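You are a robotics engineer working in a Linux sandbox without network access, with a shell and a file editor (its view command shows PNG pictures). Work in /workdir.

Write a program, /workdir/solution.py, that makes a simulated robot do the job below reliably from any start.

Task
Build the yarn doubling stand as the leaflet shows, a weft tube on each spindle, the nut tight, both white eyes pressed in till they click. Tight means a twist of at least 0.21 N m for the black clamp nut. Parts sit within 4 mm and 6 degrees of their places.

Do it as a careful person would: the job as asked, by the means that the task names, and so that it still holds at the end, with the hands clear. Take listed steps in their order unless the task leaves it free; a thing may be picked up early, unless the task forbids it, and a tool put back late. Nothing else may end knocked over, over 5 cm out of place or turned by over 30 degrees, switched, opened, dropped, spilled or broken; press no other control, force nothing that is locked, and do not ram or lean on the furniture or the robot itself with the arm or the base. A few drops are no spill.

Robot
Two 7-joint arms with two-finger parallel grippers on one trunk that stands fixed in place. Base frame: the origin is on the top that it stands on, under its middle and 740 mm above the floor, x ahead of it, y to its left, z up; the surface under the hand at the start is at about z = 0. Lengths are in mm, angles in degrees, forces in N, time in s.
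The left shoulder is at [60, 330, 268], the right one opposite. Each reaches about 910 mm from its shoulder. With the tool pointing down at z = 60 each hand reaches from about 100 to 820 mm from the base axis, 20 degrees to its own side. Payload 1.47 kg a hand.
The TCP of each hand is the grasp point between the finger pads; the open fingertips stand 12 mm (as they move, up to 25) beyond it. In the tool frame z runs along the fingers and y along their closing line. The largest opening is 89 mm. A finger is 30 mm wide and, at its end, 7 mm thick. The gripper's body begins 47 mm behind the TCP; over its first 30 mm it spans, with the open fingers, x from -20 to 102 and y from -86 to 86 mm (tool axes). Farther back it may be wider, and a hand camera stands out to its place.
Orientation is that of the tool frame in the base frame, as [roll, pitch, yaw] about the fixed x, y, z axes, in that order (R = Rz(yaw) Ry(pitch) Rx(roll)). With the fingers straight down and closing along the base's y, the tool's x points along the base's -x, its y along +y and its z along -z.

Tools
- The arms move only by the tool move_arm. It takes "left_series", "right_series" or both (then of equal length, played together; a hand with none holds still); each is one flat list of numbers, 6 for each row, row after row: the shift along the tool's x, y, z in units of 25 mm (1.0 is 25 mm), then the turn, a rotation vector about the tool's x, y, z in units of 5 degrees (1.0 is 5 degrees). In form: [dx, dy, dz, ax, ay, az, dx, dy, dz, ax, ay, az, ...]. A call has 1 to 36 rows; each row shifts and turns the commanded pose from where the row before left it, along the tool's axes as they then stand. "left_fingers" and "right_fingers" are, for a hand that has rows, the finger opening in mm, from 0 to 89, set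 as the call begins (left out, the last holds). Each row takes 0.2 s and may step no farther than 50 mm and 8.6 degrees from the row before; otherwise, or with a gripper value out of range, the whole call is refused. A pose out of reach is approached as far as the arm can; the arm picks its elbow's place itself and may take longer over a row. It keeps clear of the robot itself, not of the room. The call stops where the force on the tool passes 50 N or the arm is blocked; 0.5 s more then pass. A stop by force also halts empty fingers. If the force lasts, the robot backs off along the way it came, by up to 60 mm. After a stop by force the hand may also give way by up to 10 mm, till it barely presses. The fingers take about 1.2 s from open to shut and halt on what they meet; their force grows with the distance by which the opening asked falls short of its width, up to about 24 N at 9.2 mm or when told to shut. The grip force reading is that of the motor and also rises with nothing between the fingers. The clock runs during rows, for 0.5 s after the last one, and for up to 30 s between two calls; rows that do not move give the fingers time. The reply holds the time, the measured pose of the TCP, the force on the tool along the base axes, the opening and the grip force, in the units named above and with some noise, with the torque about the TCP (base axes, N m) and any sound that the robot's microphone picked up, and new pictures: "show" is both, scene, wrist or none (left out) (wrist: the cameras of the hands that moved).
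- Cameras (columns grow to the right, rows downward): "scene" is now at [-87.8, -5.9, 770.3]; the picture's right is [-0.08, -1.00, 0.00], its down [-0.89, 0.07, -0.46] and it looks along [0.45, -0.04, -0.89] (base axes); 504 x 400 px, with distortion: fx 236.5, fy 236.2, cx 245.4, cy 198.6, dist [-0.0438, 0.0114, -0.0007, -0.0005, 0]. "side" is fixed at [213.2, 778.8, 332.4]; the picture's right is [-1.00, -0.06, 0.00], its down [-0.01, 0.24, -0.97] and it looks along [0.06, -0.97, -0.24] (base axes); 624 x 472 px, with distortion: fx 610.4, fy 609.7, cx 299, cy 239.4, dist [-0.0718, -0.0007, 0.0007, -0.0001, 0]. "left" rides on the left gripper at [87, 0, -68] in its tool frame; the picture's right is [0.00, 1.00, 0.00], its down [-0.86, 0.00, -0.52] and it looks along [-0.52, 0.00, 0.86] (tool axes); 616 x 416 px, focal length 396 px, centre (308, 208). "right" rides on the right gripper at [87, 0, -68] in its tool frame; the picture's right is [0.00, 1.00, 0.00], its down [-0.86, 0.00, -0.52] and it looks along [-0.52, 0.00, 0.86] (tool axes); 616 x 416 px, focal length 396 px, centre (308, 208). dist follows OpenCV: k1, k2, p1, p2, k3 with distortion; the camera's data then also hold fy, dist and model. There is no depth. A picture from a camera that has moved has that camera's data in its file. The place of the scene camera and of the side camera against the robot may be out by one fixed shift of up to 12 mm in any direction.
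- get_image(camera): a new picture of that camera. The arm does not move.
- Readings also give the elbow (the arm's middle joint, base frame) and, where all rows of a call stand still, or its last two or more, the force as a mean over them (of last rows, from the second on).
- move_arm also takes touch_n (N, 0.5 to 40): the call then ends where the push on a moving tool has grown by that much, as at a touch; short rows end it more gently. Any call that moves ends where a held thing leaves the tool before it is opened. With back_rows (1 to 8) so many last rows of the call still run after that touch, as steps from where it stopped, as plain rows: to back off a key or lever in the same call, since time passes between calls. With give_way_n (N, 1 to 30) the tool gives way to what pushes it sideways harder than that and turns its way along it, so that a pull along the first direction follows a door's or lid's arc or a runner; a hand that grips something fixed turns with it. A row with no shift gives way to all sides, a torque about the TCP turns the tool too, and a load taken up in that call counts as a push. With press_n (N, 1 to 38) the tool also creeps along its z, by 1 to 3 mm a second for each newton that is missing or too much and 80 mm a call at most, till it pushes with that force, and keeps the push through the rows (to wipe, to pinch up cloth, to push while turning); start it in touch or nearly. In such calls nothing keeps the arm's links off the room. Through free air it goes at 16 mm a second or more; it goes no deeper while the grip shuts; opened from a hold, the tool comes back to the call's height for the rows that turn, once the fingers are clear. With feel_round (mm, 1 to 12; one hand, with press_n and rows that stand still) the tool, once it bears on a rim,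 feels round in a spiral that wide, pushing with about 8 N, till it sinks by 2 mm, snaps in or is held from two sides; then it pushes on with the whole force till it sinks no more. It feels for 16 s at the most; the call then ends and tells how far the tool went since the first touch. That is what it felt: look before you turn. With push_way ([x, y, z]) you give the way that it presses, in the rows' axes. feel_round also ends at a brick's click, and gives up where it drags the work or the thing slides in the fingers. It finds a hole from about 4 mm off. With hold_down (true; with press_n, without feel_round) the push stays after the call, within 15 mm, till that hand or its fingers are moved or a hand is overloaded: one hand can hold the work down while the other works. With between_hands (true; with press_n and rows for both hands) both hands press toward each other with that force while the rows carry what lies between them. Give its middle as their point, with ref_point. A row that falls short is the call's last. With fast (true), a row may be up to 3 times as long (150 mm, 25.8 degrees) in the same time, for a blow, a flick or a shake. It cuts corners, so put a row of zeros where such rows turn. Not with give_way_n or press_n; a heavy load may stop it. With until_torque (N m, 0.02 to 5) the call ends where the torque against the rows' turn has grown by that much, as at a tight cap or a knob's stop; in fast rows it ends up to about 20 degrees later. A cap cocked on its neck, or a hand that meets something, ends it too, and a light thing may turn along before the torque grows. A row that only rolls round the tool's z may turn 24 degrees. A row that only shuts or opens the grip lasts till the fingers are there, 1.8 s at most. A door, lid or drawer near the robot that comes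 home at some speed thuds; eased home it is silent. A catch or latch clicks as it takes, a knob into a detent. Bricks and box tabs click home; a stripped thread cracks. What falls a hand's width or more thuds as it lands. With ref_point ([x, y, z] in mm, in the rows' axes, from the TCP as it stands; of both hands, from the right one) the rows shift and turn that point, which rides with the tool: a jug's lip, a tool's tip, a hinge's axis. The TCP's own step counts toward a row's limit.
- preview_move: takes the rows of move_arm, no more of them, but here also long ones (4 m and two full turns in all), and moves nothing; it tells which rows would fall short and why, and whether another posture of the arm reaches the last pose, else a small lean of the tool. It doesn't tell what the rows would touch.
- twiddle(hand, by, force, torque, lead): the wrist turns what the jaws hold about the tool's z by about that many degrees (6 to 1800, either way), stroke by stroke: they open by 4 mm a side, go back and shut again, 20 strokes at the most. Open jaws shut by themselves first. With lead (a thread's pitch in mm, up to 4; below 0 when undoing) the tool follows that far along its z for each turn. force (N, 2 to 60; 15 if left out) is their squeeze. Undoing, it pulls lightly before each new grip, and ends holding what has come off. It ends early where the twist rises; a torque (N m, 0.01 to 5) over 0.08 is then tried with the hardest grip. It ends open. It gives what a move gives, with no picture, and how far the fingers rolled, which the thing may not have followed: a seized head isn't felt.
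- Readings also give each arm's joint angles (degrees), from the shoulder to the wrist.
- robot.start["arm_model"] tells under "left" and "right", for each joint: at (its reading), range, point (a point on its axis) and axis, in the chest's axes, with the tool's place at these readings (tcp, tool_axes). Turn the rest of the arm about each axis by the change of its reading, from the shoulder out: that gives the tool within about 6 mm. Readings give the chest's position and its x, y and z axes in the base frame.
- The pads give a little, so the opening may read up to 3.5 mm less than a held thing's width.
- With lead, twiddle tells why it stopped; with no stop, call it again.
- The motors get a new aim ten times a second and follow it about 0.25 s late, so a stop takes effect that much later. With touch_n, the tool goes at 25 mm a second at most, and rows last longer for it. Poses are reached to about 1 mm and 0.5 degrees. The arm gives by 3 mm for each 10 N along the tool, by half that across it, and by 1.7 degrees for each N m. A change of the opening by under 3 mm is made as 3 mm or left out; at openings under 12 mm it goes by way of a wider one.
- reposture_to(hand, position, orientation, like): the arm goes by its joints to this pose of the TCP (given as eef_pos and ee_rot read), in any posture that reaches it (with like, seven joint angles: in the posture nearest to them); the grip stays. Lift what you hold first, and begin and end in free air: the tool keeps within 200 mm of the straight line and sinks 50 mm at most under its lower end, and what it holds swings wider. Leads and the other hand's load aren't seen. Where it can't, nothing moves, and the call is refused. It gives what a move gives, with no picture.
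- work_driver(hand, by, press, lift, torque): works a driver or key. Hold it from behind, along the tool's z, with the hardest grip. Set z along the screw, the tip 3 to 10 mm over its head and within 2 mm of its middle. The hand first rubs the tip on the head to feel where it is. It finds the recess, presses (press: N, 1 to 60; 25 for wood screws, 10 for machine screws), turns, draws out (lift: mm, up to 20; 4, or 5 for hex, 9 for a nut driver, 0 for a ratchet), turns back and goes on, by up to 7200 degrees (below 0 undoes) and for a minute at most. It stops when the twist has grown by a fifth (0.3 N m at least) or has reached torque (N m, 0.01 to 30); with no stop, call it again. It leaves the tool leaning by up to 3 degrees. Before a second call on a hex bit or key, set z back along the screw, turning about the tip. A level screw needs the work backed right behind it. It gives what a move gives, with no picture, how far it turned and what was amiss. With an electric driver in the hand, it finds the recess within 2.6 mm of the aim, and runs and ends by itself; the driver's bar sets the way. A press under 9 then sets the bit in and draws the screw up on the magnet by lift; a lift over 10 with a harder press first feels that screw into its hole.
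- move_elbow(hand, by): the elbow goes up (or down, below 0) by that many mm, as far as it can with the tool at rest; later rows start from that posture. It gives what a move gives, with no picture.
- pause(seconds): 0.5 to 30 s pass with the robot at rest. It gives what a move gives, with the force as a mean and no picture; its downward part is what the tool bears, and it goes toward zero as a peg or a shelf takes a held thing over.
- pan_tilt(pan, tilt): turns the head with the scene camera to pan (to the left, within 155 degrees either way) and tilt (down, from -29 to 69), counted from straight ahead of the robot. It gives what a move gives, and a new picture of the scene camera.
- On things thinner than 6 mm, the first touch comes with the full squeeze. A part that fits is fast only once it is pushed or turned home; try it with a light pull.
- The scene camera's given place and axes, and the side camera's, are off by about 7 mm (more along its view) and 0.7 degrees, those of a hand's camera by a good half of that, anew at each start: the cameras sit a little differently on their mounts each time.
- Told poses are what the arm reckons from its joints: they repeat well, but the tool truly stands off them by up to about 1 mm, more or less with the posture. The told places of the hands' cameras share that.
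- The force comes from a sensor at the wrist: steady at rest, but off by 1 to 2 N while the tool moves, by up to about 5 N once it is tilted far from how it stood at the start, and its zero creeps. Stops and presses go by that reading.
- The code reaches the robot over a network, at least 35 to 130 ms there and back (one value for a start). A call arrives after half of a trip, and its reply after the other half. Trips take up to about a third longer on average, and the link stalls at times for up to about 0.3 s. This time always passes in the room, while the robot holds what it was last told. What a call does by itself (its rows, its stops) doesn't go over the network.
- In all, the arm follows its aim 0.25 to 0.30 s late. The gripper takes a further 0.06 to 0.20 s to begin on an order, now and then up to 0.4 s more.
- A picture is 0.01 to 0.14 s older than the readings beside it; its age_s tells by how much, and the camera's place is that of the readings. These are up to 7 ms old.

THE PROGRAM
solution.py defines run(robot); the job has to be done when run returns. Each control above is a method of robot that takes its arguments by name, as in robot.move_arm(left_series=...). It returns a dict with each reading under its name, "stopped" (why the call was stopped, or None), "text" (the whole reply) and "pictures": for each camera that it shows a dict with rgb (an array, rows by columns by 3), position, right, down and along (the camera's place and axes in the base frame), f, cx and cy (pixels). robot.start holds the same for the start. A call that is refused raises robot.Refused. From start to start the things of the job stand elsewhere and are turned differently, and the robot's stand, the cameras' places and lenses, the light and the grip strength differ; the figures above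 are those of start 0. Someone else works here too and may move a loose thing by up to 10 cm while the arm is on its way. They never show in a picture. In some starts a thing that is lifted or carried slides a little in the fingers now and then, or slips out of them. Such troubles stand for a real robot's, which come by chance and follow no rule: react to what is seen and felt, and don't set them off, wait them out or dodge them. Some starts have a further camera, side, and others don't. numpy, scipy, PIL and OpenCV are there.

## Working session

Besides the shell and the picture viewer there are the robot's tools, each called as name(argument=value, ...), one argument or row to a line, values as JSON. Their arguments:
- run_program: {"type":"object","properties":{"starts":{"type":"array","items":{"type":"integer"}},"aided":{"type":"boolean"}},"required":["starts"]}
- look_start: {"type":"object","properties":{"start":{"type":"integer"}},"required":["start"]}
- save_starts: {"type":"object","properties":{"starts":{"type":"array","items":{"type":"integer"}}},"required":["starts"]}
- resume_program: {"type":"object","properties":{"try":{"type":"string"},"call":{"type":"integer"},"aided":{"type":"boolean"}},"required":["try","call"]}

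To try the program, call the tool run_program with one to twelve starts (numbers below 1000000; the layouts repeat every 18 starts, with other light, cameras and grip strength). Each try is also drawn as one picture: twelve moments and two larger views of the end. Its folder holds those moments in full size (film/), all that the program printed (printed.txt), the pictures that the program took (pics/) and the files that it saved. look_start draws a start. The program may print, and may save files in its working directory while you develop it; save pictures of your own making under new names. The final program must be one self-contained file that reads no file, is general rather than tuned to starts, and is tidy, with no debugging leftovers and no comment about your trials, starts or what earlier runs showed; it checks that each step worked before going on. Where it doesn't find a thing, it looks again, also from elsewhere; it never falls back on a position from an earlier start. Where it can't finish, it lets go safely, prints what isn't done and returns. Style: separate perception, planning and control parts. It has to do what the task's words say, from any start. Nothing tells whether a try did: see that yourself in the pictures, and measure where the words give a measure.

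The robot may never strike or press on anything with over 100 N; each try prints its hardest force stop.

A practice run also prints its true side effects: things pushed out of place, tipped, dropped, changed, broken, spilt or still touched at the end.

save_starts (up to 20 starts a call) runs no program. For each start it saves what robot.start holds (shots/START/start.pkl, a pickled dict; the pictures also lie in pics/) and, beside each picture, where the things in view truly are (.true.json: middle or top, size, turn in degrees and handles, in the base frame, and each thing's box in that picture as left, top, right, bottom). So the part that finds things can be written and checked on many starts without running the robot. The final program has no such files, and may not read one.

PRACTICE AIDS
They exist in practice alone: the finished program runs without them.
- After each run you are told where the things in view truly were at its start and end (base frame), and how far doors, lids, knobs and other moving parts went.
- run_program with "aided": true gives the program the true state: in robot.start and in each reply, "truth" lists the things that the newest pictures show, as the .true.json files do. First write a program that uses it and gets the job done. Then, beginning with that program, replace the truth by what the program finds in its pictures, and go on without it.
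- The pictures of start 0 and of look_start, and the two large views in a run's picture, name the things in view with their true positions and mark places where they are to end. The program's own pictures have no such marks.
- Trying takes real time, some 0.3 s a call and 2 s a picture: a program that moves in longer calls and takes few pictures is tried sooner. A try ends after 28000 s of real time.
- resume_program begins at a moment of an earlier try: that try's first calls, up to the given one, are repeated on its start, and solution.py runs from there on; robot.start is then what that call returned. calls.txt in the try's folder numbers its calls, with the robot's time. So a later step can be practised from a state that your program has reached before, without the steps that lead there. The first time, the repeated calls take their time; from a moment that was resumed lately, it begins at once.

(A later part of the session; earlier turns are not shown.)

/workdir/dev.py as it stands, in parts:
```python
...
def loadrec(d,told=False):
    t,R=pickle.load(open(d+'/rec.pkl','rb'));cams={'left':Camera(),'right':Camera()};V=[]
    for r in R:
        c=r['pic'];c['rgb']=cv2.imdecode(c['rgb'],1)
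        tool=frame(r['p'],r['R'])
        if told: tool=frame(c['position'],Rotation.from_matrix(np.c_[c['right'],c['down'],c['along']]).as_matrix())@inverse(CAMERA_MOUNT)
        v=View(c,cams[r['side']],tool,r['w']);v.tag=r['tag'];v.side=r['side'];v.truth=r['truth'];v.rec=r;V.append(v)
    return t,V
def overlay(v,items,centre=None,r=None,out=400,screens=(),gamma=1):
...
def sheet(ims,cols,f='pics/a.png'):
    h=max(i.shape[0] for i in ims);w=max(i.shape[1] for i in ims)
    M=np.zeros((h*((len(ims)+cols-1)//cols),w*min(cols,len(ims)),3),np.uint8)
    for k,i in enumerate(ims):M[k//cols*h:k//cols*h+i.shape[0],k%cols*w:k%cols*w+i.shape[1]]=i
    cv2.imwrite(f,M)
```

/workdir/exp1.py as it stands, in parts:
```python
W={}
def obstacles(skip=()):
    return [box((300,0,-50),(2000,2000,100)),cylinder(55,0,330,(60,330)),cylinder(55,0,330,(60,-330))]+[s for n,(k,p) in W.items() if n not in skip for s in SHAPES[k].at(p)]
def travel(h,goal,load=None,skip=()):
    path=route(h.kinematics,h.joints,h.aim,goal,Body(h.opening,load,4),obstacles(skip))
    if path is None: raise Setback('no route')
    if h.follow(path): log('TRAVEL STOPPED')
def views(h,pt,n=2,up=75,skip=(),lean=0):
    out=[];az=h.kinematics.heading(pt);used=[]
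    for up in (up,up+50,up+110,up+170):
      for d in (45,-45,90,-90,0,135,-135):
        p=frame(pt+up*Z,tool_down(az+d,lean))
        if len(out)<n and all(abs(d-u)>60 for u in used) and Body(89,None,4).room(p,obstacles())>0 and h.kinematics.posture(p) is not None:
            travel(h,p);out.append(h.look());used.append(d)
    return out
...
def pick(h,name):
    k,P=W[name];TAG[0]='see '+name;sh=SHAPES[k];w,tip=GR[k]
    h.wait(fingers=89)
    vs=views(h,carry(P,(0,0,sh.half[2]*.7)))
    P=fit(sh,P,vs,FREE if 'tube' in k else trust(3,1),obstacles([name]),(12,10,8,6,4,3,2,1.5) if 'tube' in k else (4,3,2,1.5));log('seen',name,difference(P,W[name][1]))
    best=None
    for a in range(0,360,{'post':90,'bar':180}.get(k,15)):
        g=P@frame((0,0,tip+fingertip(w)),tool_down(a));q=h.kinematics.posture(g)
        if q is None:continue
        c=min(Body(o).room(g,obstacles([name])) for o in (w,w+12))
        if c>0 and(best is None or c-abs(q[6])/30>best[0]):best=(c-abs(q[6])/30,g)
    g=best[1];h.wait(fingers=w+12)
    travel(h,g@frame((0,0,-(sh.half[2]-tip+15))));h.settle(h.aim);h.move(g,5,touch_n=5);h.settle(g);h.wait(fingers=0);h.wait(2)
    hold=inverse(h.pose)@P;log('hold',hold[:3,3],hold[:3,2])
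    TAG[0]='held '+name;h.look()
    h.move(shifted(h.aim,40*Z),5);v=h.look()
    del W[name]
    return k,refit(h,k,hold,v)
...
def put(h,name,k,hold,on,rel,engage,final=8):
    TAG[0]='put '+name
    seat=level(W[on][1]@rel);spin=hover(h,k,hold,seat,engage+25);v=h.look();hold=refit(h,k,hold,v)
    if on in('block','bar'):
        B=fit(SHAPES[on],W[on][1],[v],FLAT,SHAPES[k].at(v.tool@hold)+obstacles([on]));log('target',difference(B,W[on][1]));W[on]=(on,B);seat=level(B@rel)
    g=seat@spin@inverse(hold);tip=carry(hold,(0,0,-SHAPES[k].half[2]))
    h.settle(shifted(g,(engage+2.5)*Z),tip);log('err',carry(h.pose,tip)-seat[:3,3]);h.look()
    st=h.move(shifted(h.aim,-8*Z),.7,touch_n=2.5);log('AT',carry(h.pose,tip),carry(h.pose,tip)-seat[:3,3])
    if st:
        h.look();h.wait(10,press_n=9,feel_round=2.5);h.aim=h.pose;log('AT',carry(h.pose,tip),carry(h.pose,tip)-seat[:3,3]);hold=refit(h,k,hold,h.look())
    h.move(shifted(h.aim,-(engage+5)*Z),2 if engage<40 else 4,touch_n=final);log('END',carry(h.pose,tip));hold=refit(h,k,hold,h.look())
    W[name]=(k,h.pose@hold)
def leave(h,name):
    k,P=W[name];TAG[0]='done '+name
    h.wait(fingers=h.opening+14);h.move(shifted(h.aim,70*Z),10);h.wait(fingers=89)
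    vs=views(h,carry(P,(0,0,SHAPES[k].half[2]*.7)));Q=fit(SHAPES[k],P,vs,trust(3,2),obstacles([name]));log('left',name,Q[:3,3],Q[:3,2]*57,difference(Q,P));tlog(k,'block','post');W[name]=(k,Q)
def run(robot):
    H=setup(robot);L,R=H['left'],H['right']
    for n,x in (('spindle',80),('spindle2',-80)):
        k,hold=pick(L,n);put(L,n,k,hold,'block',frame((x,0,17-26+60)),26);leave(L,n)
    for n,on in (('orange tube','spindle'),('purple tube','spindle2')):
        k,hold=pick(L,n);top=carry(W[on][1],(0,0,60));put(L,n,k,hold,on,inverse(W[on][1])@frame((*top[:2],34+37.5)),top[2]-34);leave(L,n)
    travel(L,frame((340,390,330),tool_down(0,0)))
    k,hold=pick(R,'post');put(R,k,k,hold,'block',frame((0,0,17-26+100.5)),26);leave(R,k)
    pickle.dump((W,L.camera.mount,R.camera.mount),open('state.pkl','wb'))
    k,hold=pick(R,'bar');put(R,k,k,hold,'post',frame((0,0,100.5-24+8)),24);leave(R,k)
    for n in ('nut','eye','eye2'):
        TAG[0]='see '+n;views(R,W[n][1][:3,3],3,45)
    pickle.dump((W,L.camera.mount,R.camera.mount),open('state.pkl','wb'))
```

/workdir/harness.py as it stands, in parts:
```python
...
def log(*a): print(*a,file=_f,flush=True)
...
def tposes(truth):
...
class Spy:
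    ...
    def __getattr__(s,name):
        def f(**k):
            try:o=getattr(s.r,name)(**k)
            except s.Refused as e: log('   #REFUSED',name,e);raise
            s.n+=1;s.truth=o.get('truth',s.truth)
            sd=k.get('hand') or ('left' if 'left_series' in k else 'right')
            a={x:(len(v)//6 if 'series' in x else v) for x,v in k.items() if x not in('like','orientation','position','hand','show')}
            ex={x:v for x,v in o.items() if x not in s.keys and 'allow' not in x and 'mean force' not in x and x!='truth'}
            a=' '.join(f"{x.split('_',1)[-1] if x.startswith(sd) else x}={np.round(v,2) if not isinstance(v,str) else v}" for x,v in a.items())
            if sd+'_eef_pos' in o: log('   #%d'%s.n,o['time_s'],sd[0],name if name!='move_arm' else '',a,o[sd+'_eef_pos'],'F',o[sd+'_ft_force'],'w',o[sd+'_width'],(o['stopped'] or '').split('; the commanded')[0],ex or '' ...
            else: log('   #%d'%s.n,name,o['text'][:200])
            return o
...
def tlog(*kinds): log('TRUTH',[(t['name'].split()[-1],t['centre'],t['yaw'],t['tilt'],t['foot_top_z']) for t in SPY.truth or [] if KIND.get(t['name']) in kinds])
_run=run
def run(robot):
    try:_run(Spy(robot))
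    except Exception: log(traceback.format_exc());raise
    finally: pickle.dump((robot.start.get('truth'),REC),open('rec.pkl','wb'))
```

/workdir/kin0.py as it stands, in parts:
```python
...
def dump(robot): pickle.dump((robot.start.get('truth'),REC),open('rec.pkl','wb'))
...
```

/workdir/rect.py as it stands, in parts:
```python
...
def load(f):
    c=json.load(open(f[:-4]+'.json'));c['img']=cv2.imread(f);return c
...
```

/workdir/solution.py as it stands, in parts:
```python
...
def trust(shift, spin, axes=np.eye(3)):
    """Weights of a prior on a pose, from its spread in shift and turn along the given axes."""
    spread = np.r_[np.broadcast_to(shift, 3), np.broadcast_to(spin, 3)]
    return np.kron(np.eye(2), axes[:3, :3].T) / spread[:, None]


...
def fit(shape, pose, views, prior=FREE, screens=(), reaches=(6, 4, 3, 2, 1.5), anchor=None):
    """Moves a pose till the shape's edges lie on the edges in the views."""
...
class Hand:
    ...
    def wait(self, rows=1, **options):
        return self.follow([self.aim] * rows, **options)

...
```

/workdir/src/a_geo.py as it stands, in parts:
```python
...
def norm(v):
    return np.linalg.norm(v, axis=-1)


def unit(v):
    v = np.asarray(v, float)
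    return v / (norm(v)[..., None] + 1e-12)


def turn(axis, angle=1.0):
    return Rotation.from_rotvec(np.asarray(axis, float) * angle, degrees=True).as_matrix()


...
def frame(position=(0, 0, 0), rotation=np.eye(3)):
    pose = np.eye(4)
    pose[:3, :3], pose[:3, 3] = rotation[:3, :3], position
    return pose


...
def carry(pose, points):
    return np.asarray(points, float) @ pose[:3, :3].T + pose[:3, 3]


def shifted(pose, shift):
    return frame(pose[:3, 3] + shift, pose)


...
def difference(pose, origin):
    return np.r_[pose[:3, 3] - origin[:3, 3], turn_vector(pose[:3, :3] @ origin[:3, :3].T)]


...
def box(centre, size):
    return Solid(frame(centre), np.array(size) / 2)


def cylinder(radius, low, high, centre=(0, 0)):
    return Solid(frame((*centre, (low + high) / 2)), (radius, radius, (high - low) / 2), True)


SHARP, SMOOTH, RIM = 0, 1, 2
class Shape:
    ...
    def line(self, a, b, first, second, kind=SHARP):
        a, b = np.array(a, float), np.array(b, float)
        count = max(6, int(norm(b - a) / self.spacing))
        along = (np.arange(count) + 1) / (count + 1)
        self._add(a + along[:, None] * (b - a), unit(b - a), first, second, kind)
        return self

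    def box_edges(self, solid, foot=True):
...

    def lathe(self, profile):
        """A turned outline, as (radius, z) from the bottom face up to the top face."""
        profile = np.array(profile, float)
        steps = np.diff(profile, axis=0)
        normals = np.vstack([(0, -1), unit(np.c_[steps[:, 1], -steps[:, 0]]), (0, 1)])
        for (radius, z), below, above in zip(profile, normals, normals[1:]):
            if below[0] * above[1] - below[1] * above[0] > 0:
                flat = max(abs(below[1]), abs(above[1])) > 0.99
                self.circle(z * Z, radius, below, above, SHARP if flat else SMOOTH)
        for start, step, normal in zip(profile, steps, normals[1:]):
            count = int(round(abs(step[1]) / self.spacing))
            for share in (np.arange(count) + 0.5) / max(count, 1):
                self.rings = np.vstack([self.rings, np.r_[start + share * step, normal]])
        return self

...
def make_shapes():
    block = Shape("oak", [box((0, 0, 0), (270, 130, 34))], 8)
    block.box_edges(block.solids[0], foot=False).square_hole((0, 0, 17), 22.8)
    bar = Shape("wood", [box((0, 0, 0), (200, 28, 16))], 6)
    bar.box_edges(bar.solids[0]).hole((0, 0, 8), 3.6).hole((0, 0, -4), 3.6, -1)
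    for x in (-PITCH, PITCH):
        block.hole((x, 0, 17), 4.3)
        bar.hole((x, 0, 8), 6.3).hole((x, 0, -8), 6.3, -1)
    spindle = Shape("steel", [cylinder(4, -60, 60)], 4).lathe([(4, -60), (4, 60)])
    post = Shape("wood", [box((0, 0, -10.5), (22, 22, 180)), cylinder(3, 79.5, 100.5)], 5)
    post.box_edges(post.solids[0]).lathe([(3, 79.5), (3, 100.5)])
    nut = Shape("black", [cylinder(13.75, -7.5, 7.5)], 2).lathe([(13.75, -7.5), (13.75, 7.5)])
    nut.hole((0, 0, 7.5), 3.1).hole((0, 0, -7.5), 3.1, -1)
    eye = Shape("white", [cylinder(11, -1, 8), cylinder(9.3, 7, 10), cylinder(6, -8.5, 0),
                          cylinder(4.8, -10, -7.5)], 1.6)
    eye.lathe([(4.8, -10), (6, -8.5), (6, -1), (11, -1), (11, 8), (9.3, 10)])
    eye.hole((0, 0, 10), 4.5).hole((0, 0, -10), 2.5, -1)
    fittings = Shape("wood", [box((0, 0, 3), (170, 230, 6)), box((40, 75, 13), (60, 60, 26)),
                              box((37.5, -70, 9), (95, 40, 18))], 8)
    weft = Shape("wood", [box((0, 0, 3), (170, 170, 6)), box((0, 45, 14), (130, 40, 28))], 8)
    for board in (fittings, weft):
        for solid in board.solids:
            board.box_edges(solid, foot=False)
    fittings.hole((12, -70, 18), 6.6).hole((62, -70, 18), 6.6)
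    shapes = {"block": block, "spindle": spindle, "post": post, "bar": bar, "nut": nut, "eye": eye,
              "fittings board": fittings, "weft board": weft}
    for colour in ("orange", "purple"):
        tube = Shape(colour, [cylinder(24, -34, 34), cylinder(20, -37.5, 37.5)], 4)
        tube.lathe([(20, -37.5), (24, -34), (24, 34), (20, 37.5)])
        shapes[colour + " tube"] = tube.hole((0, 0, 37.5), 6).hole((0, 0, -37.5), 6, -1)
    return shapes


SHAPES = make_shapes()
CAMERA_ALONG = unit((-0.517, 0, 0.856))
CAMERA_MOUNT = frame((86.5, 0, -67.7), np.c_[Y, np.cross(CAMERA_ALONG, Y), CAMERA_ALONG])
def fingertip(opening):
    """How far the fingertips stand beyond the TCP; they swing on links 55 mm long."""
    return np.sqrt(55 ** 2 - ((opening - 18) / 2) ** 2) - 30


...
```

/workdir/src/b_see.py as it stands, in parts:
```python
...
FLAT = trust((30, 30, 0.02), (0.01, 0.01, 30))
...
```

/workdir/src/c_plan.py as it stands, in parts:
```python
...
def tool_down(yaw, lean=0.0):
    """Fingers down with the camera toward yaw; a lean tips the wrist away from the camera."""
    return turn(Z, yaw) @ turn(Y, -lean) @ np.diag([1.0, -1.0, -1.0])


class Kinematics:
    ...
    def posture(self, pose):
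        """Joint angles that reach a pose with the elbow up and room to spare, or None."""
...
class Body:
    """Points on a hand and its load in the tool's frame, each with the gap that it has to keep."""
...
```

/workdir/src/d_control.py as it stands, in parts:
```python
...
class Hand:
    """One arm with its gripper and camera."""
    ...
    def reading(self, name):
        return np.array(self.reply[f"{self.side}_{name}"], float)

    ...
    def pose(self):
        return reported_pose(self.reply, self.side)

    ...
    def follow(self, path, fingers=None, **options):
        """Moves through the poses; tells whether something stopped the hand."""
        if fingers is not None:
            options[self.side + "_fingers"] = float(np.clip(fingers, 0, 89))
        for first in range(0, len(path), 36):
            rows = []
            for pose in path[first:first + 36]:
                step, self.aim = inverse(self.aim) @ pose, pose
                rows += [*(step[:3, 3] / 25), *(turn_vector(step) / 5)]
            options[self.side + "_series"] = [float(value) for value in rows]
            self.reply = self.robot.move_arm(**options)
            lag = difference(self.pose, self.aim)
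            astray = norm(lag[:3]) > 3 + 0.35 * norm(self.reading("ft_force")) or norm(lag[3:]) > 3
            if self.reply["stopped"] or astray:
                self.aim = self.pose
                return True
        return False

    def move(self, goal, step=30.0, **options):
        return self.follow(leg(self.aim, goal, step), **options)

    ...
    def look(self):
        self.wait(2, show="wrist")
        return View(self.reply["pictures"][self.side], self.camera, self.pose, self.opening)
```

View /workdir/pics/a.png

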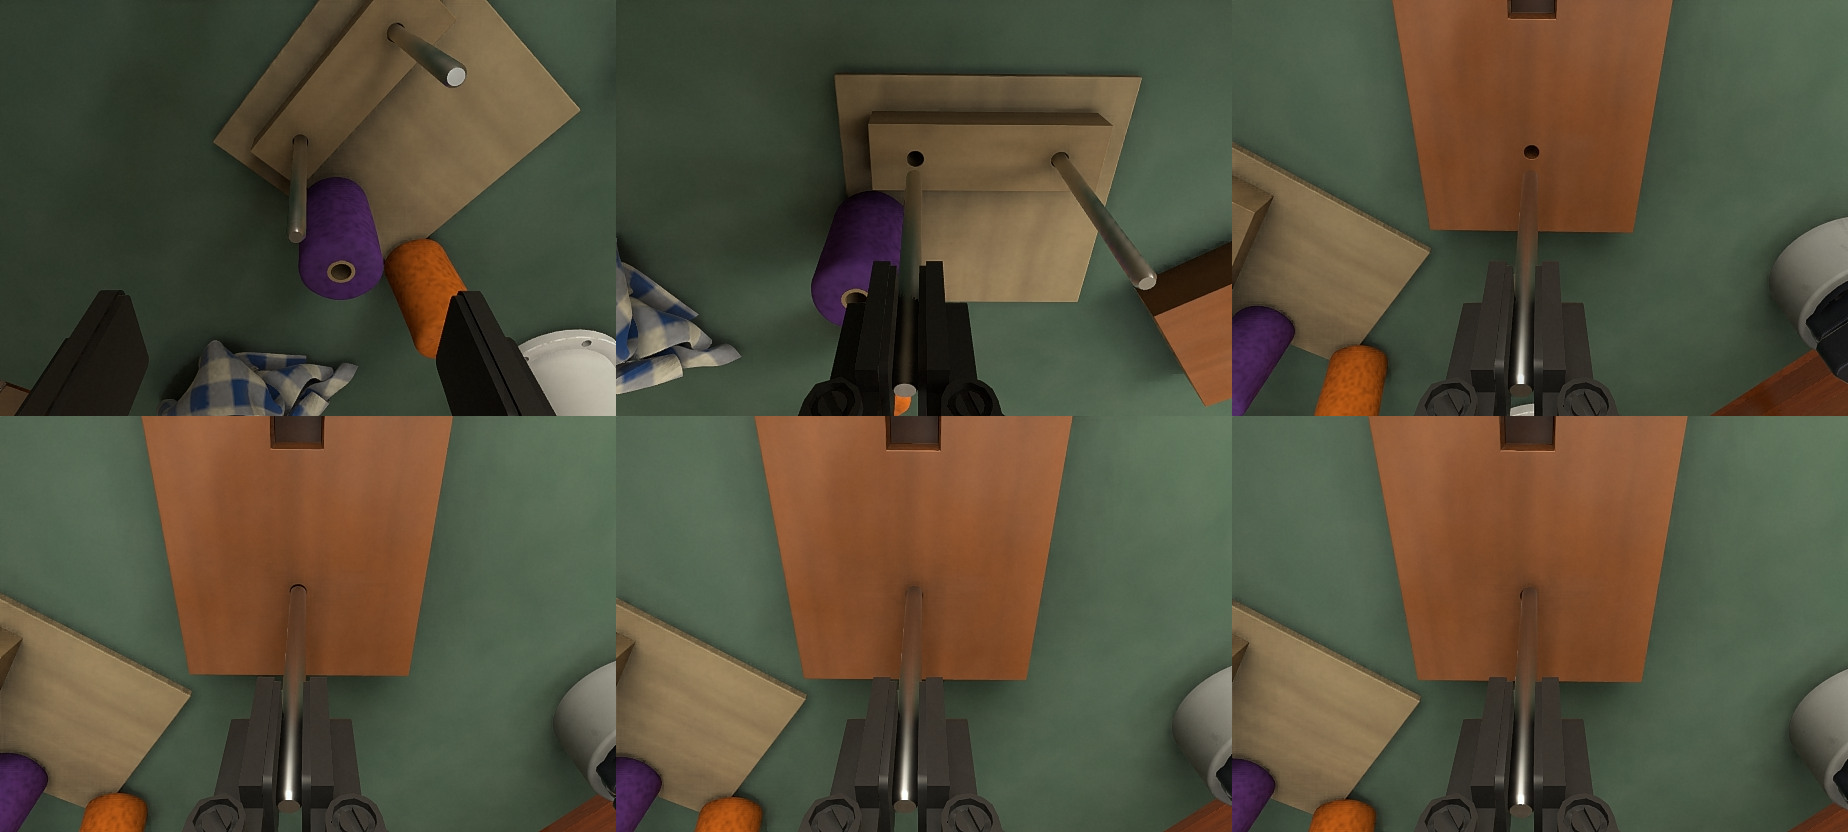

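```bash
cd /workdir; python3 - <<'E'
s=open('src/a_geo.py').read()
s=s.replace('''[cylinder(4, -60, 60)], 4).lathe([(4, -60), (4, 60)])''','''[cylinder(4, -59, 59), cylinder(3, -60, 60)], 4)
    spindle.lathe([(3, -60), (4, -59), (4, 59), (3, 60)])''')
open('src/a_geo.py','w').write(s)
s=open('exp1.py').read()
a=s.index("    best=None");b=s.index("h.wait(fingers=w+12)")
s=s[:a]+"    g=plan_grasp(h.kinematics,k,P,obstacles([name]))[0];log('grasp',g[:3,2]);"+s[b:]
s=s.replace("17-26+60)),26","17-22+60)),22").replace("feel_round=2.5","feel_round=5")
open('exp1.py','w').write(s)
E
cat >> src/c_plan.py <<'E'


class Grip:
    """How a part is held from above: its width, the level of the fingertips on it, and the turn
    about its axis after which it looks the same."""

    def __init__(self, width, tip, symmetry, reversible):
        self.width, self.tip, self.symmetry, self.reversible = width, tip, symmetry, reversible

    def spins(self):
        return [frame(rotation=turn(Z, angle)) for angle in range(0, 360, self.symmetry)]

    def tool(self, lean=0.0, aside=0.0, higher=0.0):
        """The tool's pose in the part's frame."""
        return frame((0, 0, self.tip + higher), tool_down(0, lean)) @ frame(
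            (aside, 0, -fingertip(self.width)))


GRIPS = {"spindle": Grip(8, 30, 15, True), "post": Grip(22, 50, 90, False),
         "orange tube": Grip(48, 5, 15, True), "purple tube": Grip(48, 5, 15, True),
         "bar": Grip(28, -5, 180, False), "nut": Grip(27, -4, 10, True), "eye": Grip(22, 0, 10, False)}


def plan_grasp(kinematics, kind, pose, obstacles):
    """The best way to take a standing part from above: the tool's pose and the opening, or None."""
    grip, best = GRIPS[kind], (np.inf, None)
    bodies = {extra: Body(grip.width + extra) for extra in (0, 7, 14)}
    ways = sorted((0.6 * abs(lean) + 0.5 * abs(aside + 0.25 * lean) + 1.5 * higher, lean, aside, higher)
                  for lean in range(-40, 41, 8) for aside in (0, -5, 5, -9, 9) for higher in (0, 2, 4))
    for cost, lean, aside, higher in ways:
        for spin in grip.spins() if cost < best[0] else ():
            tool = pose @ spin @ grip.tool(lean, aside, higher)
            joints = kinematics.posture(tool)
            if joints is None or abs(joints[6]) > 145 or cost + (joints[6] / 90) ** 2 >= best[0]:
                continue
            way_in = [tool @ frame((0, 0, -back)) for back in (0, 15, 35, 60)]
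            shut = bodies[0].room(tool, obstacles, 2.5)
            for extra in (14, 7) if shut >= 0 and kinematics.posture(way_in[-1]) is not None else ():
                room = min(shut, *(bodies[extra].room(p, obstacles, 2.5) for p in way_in))
                total = cost + (joints[6] / 90) ** 2 + 1.5 * (2.5 - room) + 0.2 * (14 - extra)
                if room >= 0 and total < best[0]:
                    best = (total, (tool, grip.width + extra))
    return best[1]
E
sed -i "s/w,tip=GR\[k\]/w,tip=GRIPS[k].width,GRIPS[k].tip/" exp1.py
cat src/[a-d]_*.py exp1.py harness.py > solution.py
cat > t3.py <<'E'
exec(open('dev.py').read())
t,V=loadrec('runs/006_start4')
for v in V:v.camera.mount=v.rec['mount']
T=tposes(t);ims=[]
for k,vs in (('spindle',V[14:16]),('orange tube',V[34:36])):
    sh=SHAPES[k];P=[p for n,p,_ in T if n==k][0];P=fit(sh,P,vs,reaches=(12,10,8,6,4,3,2,1.5)[4*(k=='spindle'):]);print(P[:3,3])
    for v in vs: ims.append(overlay(v,[(sh,P)],carry(P,(0,0,58 if k=='spindle' else 10)),9 if k=='spindle' else 45,gamma=.7))
sheet(ims,4)
E
python3 t3.py
```

```text
[413.5  269.98  67.91]
[271.18 307.4   41.55]
```

View /workdir/pics/a.png

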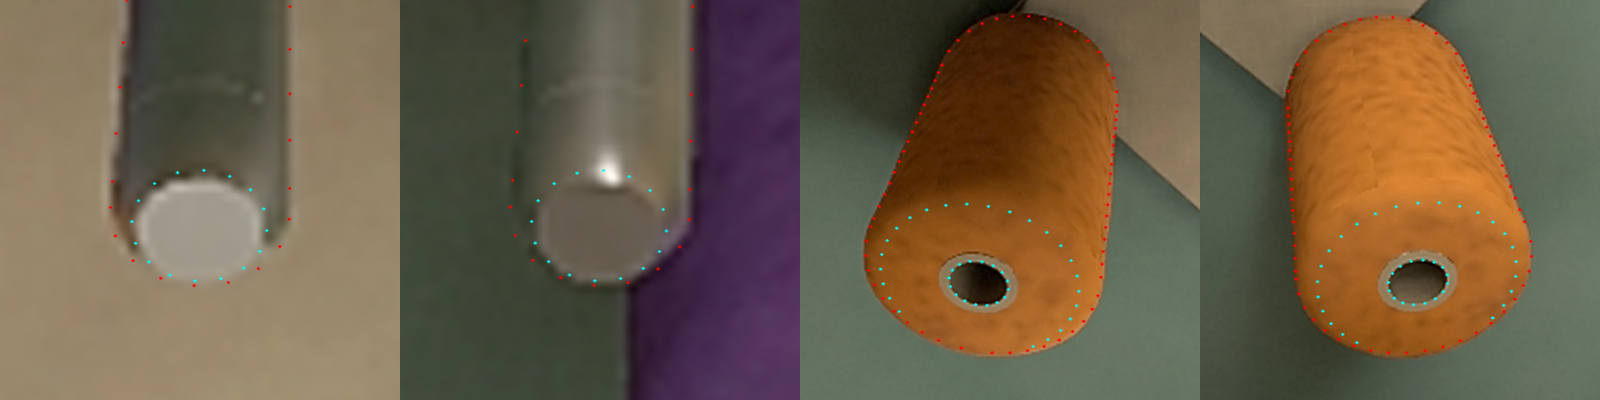

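```bash
cd /workdir; python3 - <<'E'
s=open('src/a_geo.py').read()
s=s.replace("[(3, -60), (4, -59), (4, 59), (3, 60)]","[(2.8, -60), (4, -58.8), (4, 58.8), (2.8, 60)]").replace("[cylinder(4, -59, 59), cylinder(3, -60, 60)]","[cylinder(4, -58.8, 58.8), cylinder(2.8, -60, 60)]")
s=s.replace("def lathe(self, profile):","def lathe(self, profile, ends=SHARP):").replace("SHARP if flat else SMOOTH","ends if flat else SMOOTH").replace("(20, 37.5)])","(20, 37.5)], SMOOTH)").replace("37.5), 6)","37.5), 5.8)").replace("-37.5), 6,","-37.5), 5.8,")
open('src/a_geo.py','w').write(s)
E
sed -i "s/ and x!='truth'}/ and x!='truth' and not x.startswith('stopped')}/" harness.py
sed -i "s/^def tlog.*/def tlog(*kinds): log('TRUTH',' '.join(f\"{t['name'].split()[-1]} {t['centre']} y{t['yaw']} t{t['tilt']} {t['foot_top_z']}\".replace('.0','') for t in SPY.truth or [] if KIND.get(t['name']) in kinds))/" harness.py
cat src/[a-d]_*.py exp1.py harness.py > solution.py
```

```text
(no output)
```

run_program(
  starts=[4],
  aided=true,
)

```text
start 4: the program ran to its end; ended at 540 s after 309 calls; force stops 0; side effects: none; picture: runs/007_start4/film.png
truly, at the start (base frame, mm): dark oak block middle [303.0, -36.0, 17.0], turned 122.0 degrees; steel spindle middle [414.0, 270.0, 68.0], turned -94.0 degrees; orange weft tube middle [271.0, 307.0, 41.0], turned 12.0 degrees; steel spindle middle [408.0, 190.0, 68.0], turned -94.0 degrees; purple weft tube middle [361.0, 303.0, 44.0], turned 56.0 degrees; square post middle [445.0, -359.0, 109.0], turned -89.0 degrees; guide bar middle [368.0, -265.0, 14.0], turned 1.0 degrees; black clamp nut middle [355.0, -361.0, 14.0], turned 82.0 degrees; white thread eye middle [239.0, -344.0, 10.0], turned 161.0 degrees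; white thread eye middle [352.0, -320.0, 16.0], turned -87.0 degrees; weft board middle [366.0, 233.0, 14.0], turned -94.0 degrees; fittings board middle [369.0, -320.0, 13.0], turned -89.0 degrees; doubling stand leaflet middle [606.0, -45.0, 133.0], turned -89.0 degrees; blue towel middle [290.0, 516.0, 26.0], its own corners [[234.0, 430.0, 9.0], [267.0, 485.0, 1.0], [325.0, 600.0, 1.0], [230.0, 480.0, 14.0]], 16% lying open
truly, at the end (base frame, mm): dark oak block middle [303.0, -36.0, 17.0], turned 122.0 degrees; steel spindle middle [260.0, 32.0, 72.0], turned -148.0 degrees; orange weft tube middle [259.0, 33.0, 72.0], turned -36.0 degrees; steel spindle middle [345.0, -103.0, 72.0], turned -133.0 degrees; purple weft tube middle [347.0, -102.0, 72.0], turned -8.0 degrees; square post middle [303.0, -36.0, 113.0], turned -58.0 degrees; guide bar middle [354.0, 6.0, 38.0], turned -167.0 degrees; black clamp nut middle [355.0, -361.0, 14.0], turned 82.0 degrees; white thread eye middle [239.0, -344.0, 10.0], turned 161.0 degrees; white thread eye middle [352.0, -320.0, 16.0], turned -87.0 degrees; fittings board middle [369.0, -320.0, 13.0], turned -89.0 degrees; blue towel middle [290.0, 516.0, 26.0], its own corners [[234.0, 430.0, 9.0], [267.0, 485.0, 1.0], [325.0, 600.0, 1.0], [230.0, 480.0, 14.0]], 16% lying open; weft board middle [366.0, 233.0, 14.0], turned -94.0 degrees; doubling stand leaflet middle [606.0, -45.0, 133.0], turned -89.0 degrees
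```

```bash
cd /workdir; d=$(ls -d runs/*|tail -1); grep -vE '^   (view|#)|^calib|^err|^hold|^grasp' $d/log.txt | cut -c1-130 | tr -s ' ' | awk '/^TRUTH/{if(p!~/^left/)next} {p=$0;print}' | head -90; grep -E '\{|feel' $d/log.txt | sed 's/|T.*//' | cut -c1-250 | head
```

```text
seen spindle [-0.54 0.08 0.15 -0.11 0.21 -0. ]
inhand [ 0.15 -0.22 0.03 -0.07 0.07 -0. ]
inhand [-0.04 0.07 0.01 -0.06 0.03 -0. ]
target [ 0.03 -0.12 -0. -0. -0. -0.25]
AT [260.96 32.36 28.71] [ 0.1 0.32 -43.3 ]
END [261.66 31.66 12.01]
inhand [ 0.01 0.08 0.01 -0.11 -0.36 -0. ]
left spindle [260.69 32.37 71.99] [ 0.14 -0.07 57. ] [-0.88 0.59 -0.01 -0.01 -0.22 -0. ]
TRUTH block [303, -36, 17] y122 t0 [0, 34] spindle [261, 32, 72] y-148 t0 [12, 132] spindle [408, 190, 68] y-94 t0 [8, 128] post [
seen spindle2 [ 0.14 0.41 -0.19 0.01 -0.1 -0. ]
inhand [-0.77 -0.03 -0.09 0.02 0.01 -0. ]
inhand [-0.06 -0.08 0. 0.11 -0.05 -0. ]
target [ 0.29 0.02 -0. 0. 0. 0.08]
AT [ 345.74 -103.31 27.5 ] [ 0.4 0.7 -44.51]
END [ 346.07 -104.11 11.8 ]
inhand [-0.08 0.01 -0. -0.04 -0.5 -0. ]
left spindle2 [ 345.3 -103.53 71.95] [ 0.01 -0.01 57. ] [-0.57 0.42 0.15 -0.3 -0.14 0. ]
TRUTH block [303, -36, 17] y122 t0 [0, 34] spindle [261, 32, 72] y-148 t0 [12, 132] spindle [345, -103, 72] y-133 t0 [12, 132] pos
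seen orange tube [ -0.34 0.27 0.24 -1.78 -10.45 5.33]
inhand [ 0.91 -0.17 0.01 0.59 1.52 -0.18]
inhand [-0.02 0.08 0.01 0.17 0.24 -0.05]
AT [260.39 32.45 128.35] [-0.45 0.15 56.85]
END [259.59 32.45 34.35]
inhand [-0.41 0.02 -0.02 0.19 0.06 -0.06]
left orange tube [259.31 32.89 71.91] [-0.42 0.09 57. ] [-0.31 0.21 -0.09 -0.12 -0.43 -0. ]
TRUTH block [303, -36, 17] y122 t0 [0, 34] tube [259, 33, 72] y-36 t0 [34, 109] post [445, -359, 109] y-89 t0 [8, 209]
seen purple tube [-0.07 -0.19 0.21 -0.55 0.08 7.53]
inhand [ 0.31 0.4 -0.19 -0.07 0.12 -0. ]
inhand [ 0.09 0.04 -0.09 -0.03 -0.09 -0. ]
AT [ 345.25 -103.49 126.19] [-0.07 0.05 54.69]
END [ 345.45 -103.45 34.99]
inhand [-0.02 0.02 -0.06 -0.03 -0.18 0. ]
left purple tube [ 347.2 -102.47 72.39] [-0.21 0.07 57. ] [ 1.15 1.39 -0.06 -0.54 -0.22 -0.01]
TRUTH block [303, -36, 17] y122 t0 [0, 34] tube [347, -102, 72] y-8 t0 [34, 109] post [445, -359, 109] y-89 t0 [8, 209]
seen post [ 0.03 0.42 -1.49 0.03 0. 0.22]
inhand [-0.18 0.23 -0.1 0.17 -0.75 0.03]
inhand [ 0.11 0.07 -0.01 -0.04 -0.11 -0.07]
target [-0.26 0.39 0. -0. -0. 0.16]
AT [302.15 -36.41 29.91] [ -0.82 -0.82 -78.6 ]
AT [306.48 -31.73 9.12] [ 3.51 3.86 -99.39]
inhand [-1.43 0.61 -0. -0.6 -0.94 0.01]
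END [309.2 -31. 8.93]
inhand [-1.14 -0.17 0. 0.15 -1.14 -0.08]
left post [303.3 -34.39 106.93] [ 1.48 2.54 56.92] [-2.46 -2.46 -2.55 -0.77 0.65 -0.78]
TRUTH block [303, -36, 17] y122 t0 [0, 34] post [303, -36, 113] y-58 t0 [12, 213]
TRAVEL STOPPED
seen bar [ 0.35 -0.16 -0.01 0.45 0.19 -0.12]
inhand [-0.19 0.93 -0.07 -0.13 -0.16 0.08]
inhand [-0.23 -0.06 0.02 -0.1 0.06 -0.2 ]
AT [305.93 -30.45 207.94] [ 0.43 0.18 16.62]
AT [301.8 -26.55 208.04] [-3.71 4.08 16.72]
inhand [-0.03 0.06 0.01 -0.11 -0.13 -0.05]
END [301.56 -27.07 207.84]
inhand [ 0.06 0.04 -0.06 -0.1 0.14 -0.01]
left bar [300.57 -27.75 215.22] [-1.83 -0.05 56.97] [-0.05 0.24 -0.77 -0.2 -1.86 0.1 ]
TRUTH block [303, -36, 17] y122 t0 [0, 34] post [303, -36, 113] y-58 t0 [12, 213] bar [354, 6, 38] y-167 t18 [0, 77]
TRAVEL STOPPED
   #238 399.2 r  press_n=9 feel_round=5 series=10 [306.3, -29.7, 183.3] F [-2.2, -4.0, 7.2] w 22.0  {'the right tool went since the first touch': [1.9, 5.7, -1.4]} 
   #281 478.4 r  press_n=9 feel_round=5 series=10 [301.6, -26.6, 235.2] F [0.3, -0.3, 8.2] w 27.9  {'the right tool went since the first touch': [-4.1, 3.0, 0.1]} 
```

```bash
cd /workdir; d=runs/007_start4; grep -B2 -A1 'TRAVEL' $d/log.txt | cut -c1-260; grep -E '#23[5-9] |#24[0-2] ' $d/log.txt | cut -c1-260
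cat > t3.py <<'E'
exec(open('dev.py').read())
t,V=loadrec('runs/007_start4')
for v in V:v.camera.mount=v.rec['mount']
T=tposes(t);ims=[]
for k,tag,j,c,r in (('post','see post',0,(0,0,88),24),('bar','see bar',0,(0,0,0),24),('nut','see nut',0,(0,0,0),20),('eye','see eye',0,(0,0,0),16),('eye','see eye2',1,(0,0,0),16)):
    vs=[v for v in V if v.tag==tag]
    sh=SHAPES[k];P=[p for n,p,_ in T if n==k][j];P=fit(sh,P,vs,FLAT);print(k,P[:3,3],fit(sh,P,vs)[:3,3])
    for v in vs[:2]: ims.append(overlay(v,[(sh,P)],carry(P,c),r,gamma=.7,out=370))
sheet(ims,5)
E
python3 t3.py
```

```text
   view 61 right see bar
   #252 424.6 r  series=12 [366.9, -263.2, 92.3] F [0.0, 0.1, 0.2] w 88.9   |T [-0.04, -0.01, -0.01] [-179.9, 0.9, -32.8] [ -8 -17  22 158  11  39  36]
TRAVEL STOPPED
   #253 425.7 r  series=2 [366.9, -263.2, 92.3] F [-0.2, -0.1, -0.1] w 88.9   |T [0.01, -0.04, -0.01] [-179.9, 1.0, -32.9] [ -8 -17  21 158  11  39  37]
--
TRUTH block [303, -36, 17] y122 t0 [0, 34] post [303, -36, 113] y-58 t0 [12, 213] bar [354, 6, 38] y-167 t18 [0, 77]
   #292 498.8 r  series=21 [351.3, -362.9, 58.8] F [-0.1, -0.2, 0.2] w 88.9   |T [0.03, -0.02, -0.01] [-179.8, 0.4, 38.7] [ 10 -14 -18 164  -9  30 -38]
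TRAVEL STOPPED
   #293 499.9 r  series=2 [351.7, -363.1, 59.2] F [-0.2, -0.4, 0.5] w 88.9   |T [0.06, -0.05, -0.01] [-179.9, 0.3, 38.6] [ 10 -14 -18 164  -9  30 -38]
   #235 376.6 r  series=2 [303.3, -36.3, 210.0] F [-0.2, -0.1, -0.7] w 22.0   |T [0.0, -0.03, -0.01] [-179.9, -0.6, 32.1] [  7 -21  40 136  16  61   5]
   #236 379.4 r  touch_n=2.5 series=12 [303.0, -36.6, 204.1] F [-1.0, -0.2, 0.4] w 22.0 stopped in row 11 (right hand): the force on the tool changed by as much as was asked  |T [-0.06, 0.03, -0.02] [-179.9, -0.4, 32.1] [  7 -21  40 137  15  60   6]
   #237 380.5 r  series=2 [302.9, -36.5, 204.9] F [-0.6, 0.0, 0.0] w 22.0   |T [-0.05, 0.06, -0.01] [179.9, -0.7, 32.1] [  7 -21  40 137  15  60   6]
   #238 399.2 r  press_n=9 feel_round=5 series=10 [306.3, -29.7, 183.3] F [-2.2, -4.0, 7.2] w 22.0  {'the right tool went since the first touch': [1.9, 5.7, -1.4]} |T [-0.46, 0.18, -0.05] [179.3, -0.3, 32.0] [  7 -17  42 138  13  56   9]
   #239 400.2 r  series=2 [306.4, -29.7, 183.3] F [-2.1, -3.8, 7.0] w 22.0   |T [-0.46, 0.17, -0.05] [179.3, -0.3, 32.0] [  7 -17  42 138  13  56   9]
   #240 401.7 r  touch_n=8 series=16 [306.8, -30.0, 183.1] F [0.2, -2.4, 0.8] w 22.0 stopped in row 4 (right hand): the force on the tool changed by as much as was asked  |T [-0.15, -0.13, 0.0] [179.2, -1.1, 32.0] [  7 -18  42 138  13  55   8]
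   #241 402.8 r  series=2 [306.3, -29.9, 183.2] F [1.4, -2.8, 0.0] w 22.0   |T [-0.26, -0.29, 0.0] [179.2, -1.2, 32.0] [  7 -18  42 138  13  55   8]
   #242 404.1 r  fingers=36.0 series=1 [305.6, -28.8, 183.4] F [-0.2, -0.2, 0.2] w 36.1   |T [0.02, -0.04, 0.0] [-179.9, -0.6, 32.0] [  8 -17  42 138  14  55   8]
post [ 445.03 -358.58  108.5 ] [ 445.03 -358.59  107.  ]
bar [ 368.35 -265.22   14.  ] [ 368.34 -265.15   13.98]
nut [ 354.66 -361.16   13.5 ] [ 354.64 -361.18   13.47]
eye [ 238.93 -344.02   10.  ] [ 239.08 -344.05    9.07]
eye [ 351.97 -320.33   16.  ] [ 351.93 -320.24   16.43]
```

View /workdir/pics/a.png

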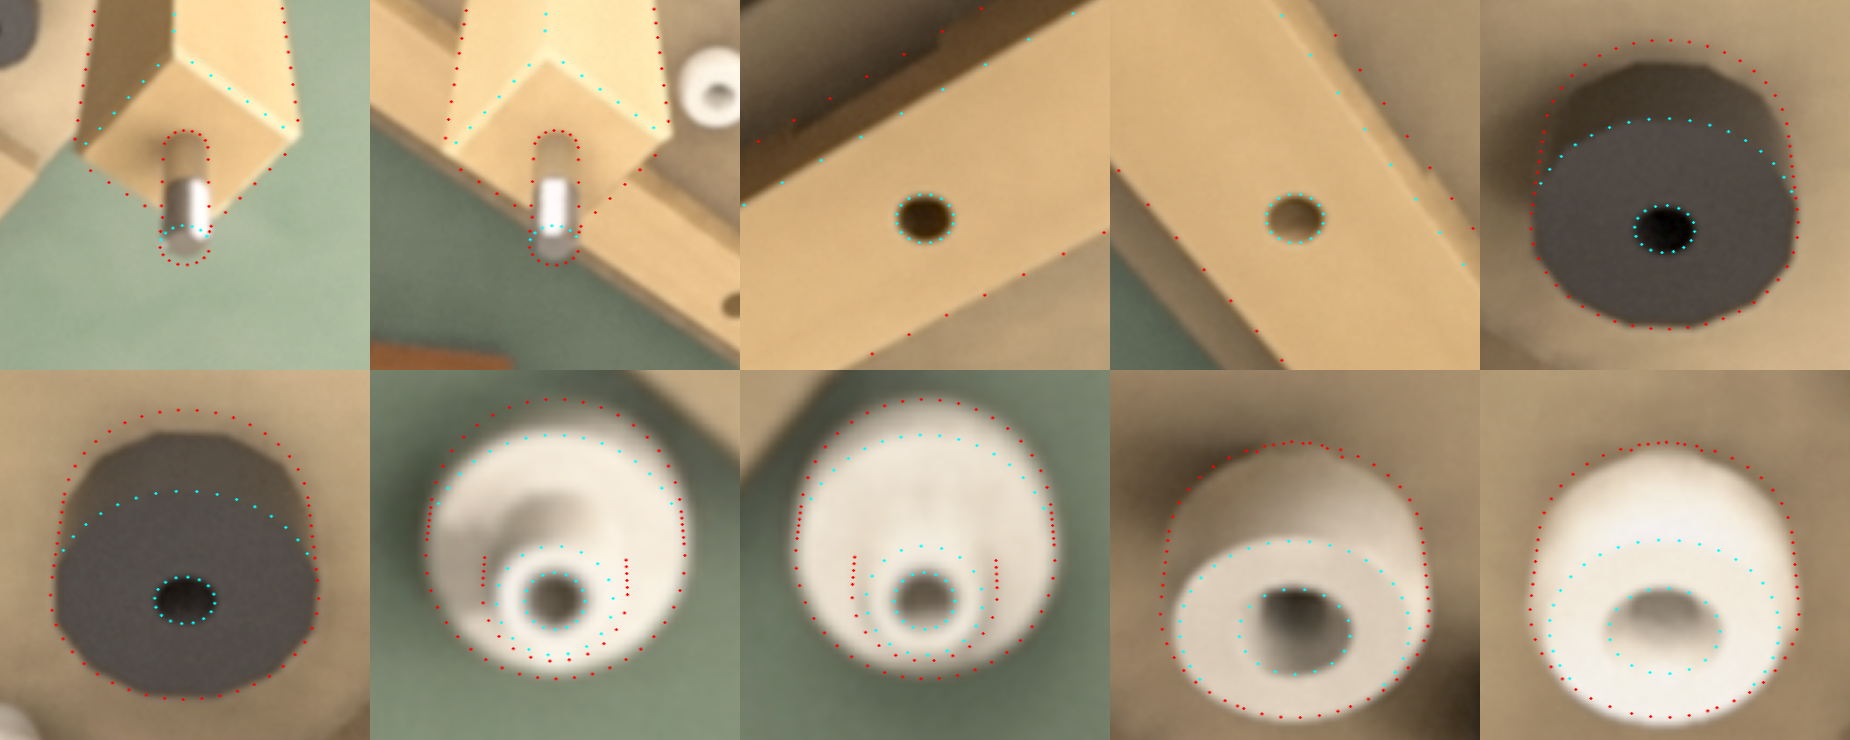

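```bash
cd /workdir; python3 - <<'E'
s=open('src/a_geo.py').read()
s=s.replace('''    post.box_edges(post.solids[0]).lathe([(3, 79.5), (3, 100.5)])
''','''    post.lathe([(3, 79.5), (3, 100), (2.5, 100.5)], SMOOTH)
    for out in (X, Y, -X, -Y):
        side = np.cross(Z, out)
        post.line(11 * (out + side) - 99.3 * Z, 11 * (out + side) + 78.3 * Z, out, side)
        for up, end in ((Z, 79.5 * Z), (-Z, -100.5 * Z)):
            for middle, face in ((end + 9.8 * out, up), (end + 11 * out - 1.2 * up, out)):
                post.line(middle - 10 * side, middle + 10 * side, face, unit(out + up),
                          SHARP if face is up else SMOOTH)
''').replace("[box((0, 0, -10.5), (22, 22, 180)), cylinder(3, 79.5, 100.5)], 5)","[box((0, 0, -10.5), (22, 22, 177.6)), box((0, 0, -10.5), (20, 20, 180)),\n                          cylinder(3, 79.5, 100.5)], 4)")
s=s.replace('''[cylinder(13.75, -7.5, 7.5)], 2).lathe([(13.75, -7.5), (13.75, 7.5)])''','''[cylinder(13.7, -4.5, 7.5), cylinder(7, -7.5, -3)], 2)
    nut.lathe([(7, -7.5), (7, -4.5), (13.7, -4.5), (13.7, 7.5)])''')
s=s.replace("cylinder(11, -1, 8)","cylinder(11, 0, 8)").replace("(6, -1), (11, -1)","(6, 0), (11, 0)").replace("cylinder(6, -8.5, 0)","cylinder(6, -8.5, 1)").replace("(0, 0, 8), 3.6","(0, 0, 8), 3.4")
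open('src/a_geo.py','w').write(s)
s=open('src/d_control.py').read()
a=s.index("            lag = diff");b=s.index("    def move(")
s=s[:a]+'''            if self.reply["stopped"]:
                reached = min(path, key=lambda p: norm(difference(p, self.pose)))
                self.aim = frame(self.pose[:3, 3], reached)
                return True
            lag = difference(self.pose, self.aim)
            if norm(self.reading("ft_force")) < 3 and (norm(lag[:3]) > 2.5 or norm(lag[3:]) > 1.5):
                self.aim = self.pose
        return False

'''+s[b:]
open('src/d_control.py','w').write(s)
s=open('src/c_plan.py').read()
s=s.replace('Grip(27, -4, 10, True)','Grip(27, -3, 10, False)').replace('Grip(22, 0, 10, False)','Grip(22, 1, 10, False)')
open('src/c_plan.py','w').write(s)
s=open('exp1.py').read()
s=s[:s.index("def run(robot)")]
a=s.index("    if st:\n");b=s.index("    h.move(shifted(h.aim,-(engage+5)")
s=s[:a]+s[b:]
s=s.replace(",2 if engage<40 else 4,",",1,")
s+='''
def resume(robot,d,st):
    s0=pickle.load(open('/workdir/shots/%d/start.pkl'%st,'rb'));cur=robot.start;robot.start=s0
    H=[Hand(robot,s) for s in('left','right')];w,*m=pickle.load(open('/workdir/runs/'+d+'/state.pkl','rb'));W.update(w)
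    for h,mm in zip(H,m):h.reply=cur;h.aim=h.pose;h.camera.mount=mm
    SPY.keys=set(s0)
    return H
def show(L,R,k,hold):
    TAG[0]='show '+k
    travel(R,frame((330,-20,330),tool_down(-90)),carry(hold,SHAPES[k].skin));R.look()
    pt=carry(R.pose@hold,(0,0,0));log('SHOW',pt)
    for lean in (-59,-75):
        Rl=tool_down(90,lean);travel(L,frame(pt-Rl@(CAMERA_MOUNT[:3,3]+CAMERA_ALONG*175),Rl));L.look()
    travel(L,frame((340,390,330),tool_down(60,0)))
def run(robot):
    L,R=resume(robot,'007_start4',4)
    W['bar']=('bar',frame((368,-265,14),turn(Z,1)));W['post']=('post',W['block'][1]@frame((0,0,17-22+100.5)))
    TAG[0]='post';vs=views(R,carry(W['post'][1],(0,0,80)));P=fit(SHAPES['post'],W['post'][1],vs,trust(2,1),obstacles(['post']));log('post',difference(P,W['post'][1]));W['post']=('post',P)
    k,hold=pick(R,'bar');put(R,k,k,hold,'post',frame((0,0,79.5-4+8)),25);leave(R,k)
    k,hold=pick(R,'nut');show(L,R,k,hold);put(R,k,k,hold,'bar',frame((0,0,15.5)),9,4)
    pickle.dump((W,L.camera.mount,R.camera.mount),open('state.pkl','wb'))
    for i in range(4):
        R.reply=robot.twiddle(hand='right',by=1080,lead=1.0,torque=0.3,force=15);R.aim=R.pose;log(R.reply['text'].split('head pan')[1]);R.look();tlog('nut','bar','post')
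        if R.reply['stopped']:break
    leave(R,'nut')
    k,hold=pick(R,'eye2');show(L,R,k,hold);put(R,'eye2',k,hold,'bar',frame((80,0,8)),10,5);leave(R,'eye2')
    P=W['eye2'][1];R.wait(fingers=0);travel(R,frame(carry(P,(0,0,10+24+8)),R.aim));R.move(shifted(R.aim,-12*Z),1,touch_n=3)
    for i in range(22):
        R.move(shifted(R.aim,-1*Z));tlog('eye','bar')
        if R.reading('ft_force')[2]>28:break
    leave(R,'eye2')
'''
open('exp2.py','w').write(s)
E
cat src/[a-d]_*.py exp2.py harness.py > solution.py; grep -B3 '^left post' runs/007_start4/log.txt | cut -c1-100
```

```text
   #247 414.6 r  series=12 [306.7, -29.3, 255.0] F [-0.1, -0.2, 0.1] w 88.9   |T [0.03, -0.02, -0.01
   #248 415.6 r  series=2 [306.6, -29.1, 255.0] F [-0.3, -0.1, 0.1] w 88.9   |T [0.01, -0.04, -0.01]
   view 60 right done post
left post [303.3  -34.39 106.93] [ 1.48  2.54 56.92] [-2.46 -2.46 -2.55 -0.77  0.65 -0.78]
```

resume_program(
  try="runs/007_start4",
  call=248,
  aided=true,
)

```text
start 4: the program ran to its end; ended at 868 s after 189 calls; force stops 0; side effects: none; picture: runs/008_start4/film.png
truly, at the start (base frame, mm): dark oak block middle [303.0, -36.0, 17.0], turned 122.0 degrees; steel spindle middle [414.0, 270.0, 68.0], turned -94.0 degrees; orange weft tube middle [271.0, 307.0, 41.0], turned 12.0 degrees; steel spindle middle [408.0, 190.0, 68.0], turned -94.0 degrees; purple weft tube middle [361.0, 303.0, 44.0], turned 56.0 degrees; square post middle [445.0, -359.0, 109.0], turned -89.0 degrees; guide bar middle [368.0, -265.0, 14.0], turned 1.0 degrees; black clamp nut middle [355.0, -361.0, 14.0], turned 82.0 degrees; white thread eye middle [239.0, -344.0, 10.0], turned 161.0 degrees; white thread eye middle [352.0, -320.0, 16.0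], turned -87.0 degrees; weft board middle [366.0, 233.0, 14.0], turned -94.0 degrees; fittings board middle [369.0, -320.0, 13.0], turned -89.0 degrees; doubling stand leaflet middle [606.0, -45.0, 133.0], turned -89.0 degrees; blue towel middle [290.0, 516.0, 26.0], its own corners [[234.0, 430.0, 9.0], [267.0, 485.0, 1.0], [325.0, 600.0, 1.0], [230.0, 480.0, 14.0]], 16% lying open
truly, at the end (base frame, mm): dark oak block middle [303.0, -36.0, 17.0], turned 122.0 degrees; steel spindle middle [261.0, 32.0, 72.0], turned -148.0 degrees; orange weft tube middle [259.0, 33.0, 72.0], turned -36.0 degrees; steel spindle middle [345.0, -103.0, 72.0], turned -133.0 degrees; purple weft tube middle [347.0, -102.0, 72.0], turned -8.0 degrees; square post middle [303.0, -36.0, 113.0], turned -58.0 degrees; guide bar middle [303.0, -36.0, 195.0], turned 122.0 degrees; black clamp nut middle [303.0, -36.0, 210.0], turned 148.0 degrees; white thread eye middle [239.0, -344.0, 10.0], turned 161.0 degrees; white thread eye middle [260.0, 32.0, 203.0], turned -25.0 degrees; blue towel middle [290.0, 516.0, 26.0], its own corners [[234.0, 430.0, 9.0], [267.0, 485.0, 1.0], [325.0, 600.0, 1.0], [230.0, 480.0, 14.0]], 16% lying open; weft board middle [366.0, 233.0, 14.0], turned -94.0 degrees; doubling stand leaflet middle [606.0, -45.0, 133.0], turned -89.0 degrees
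```

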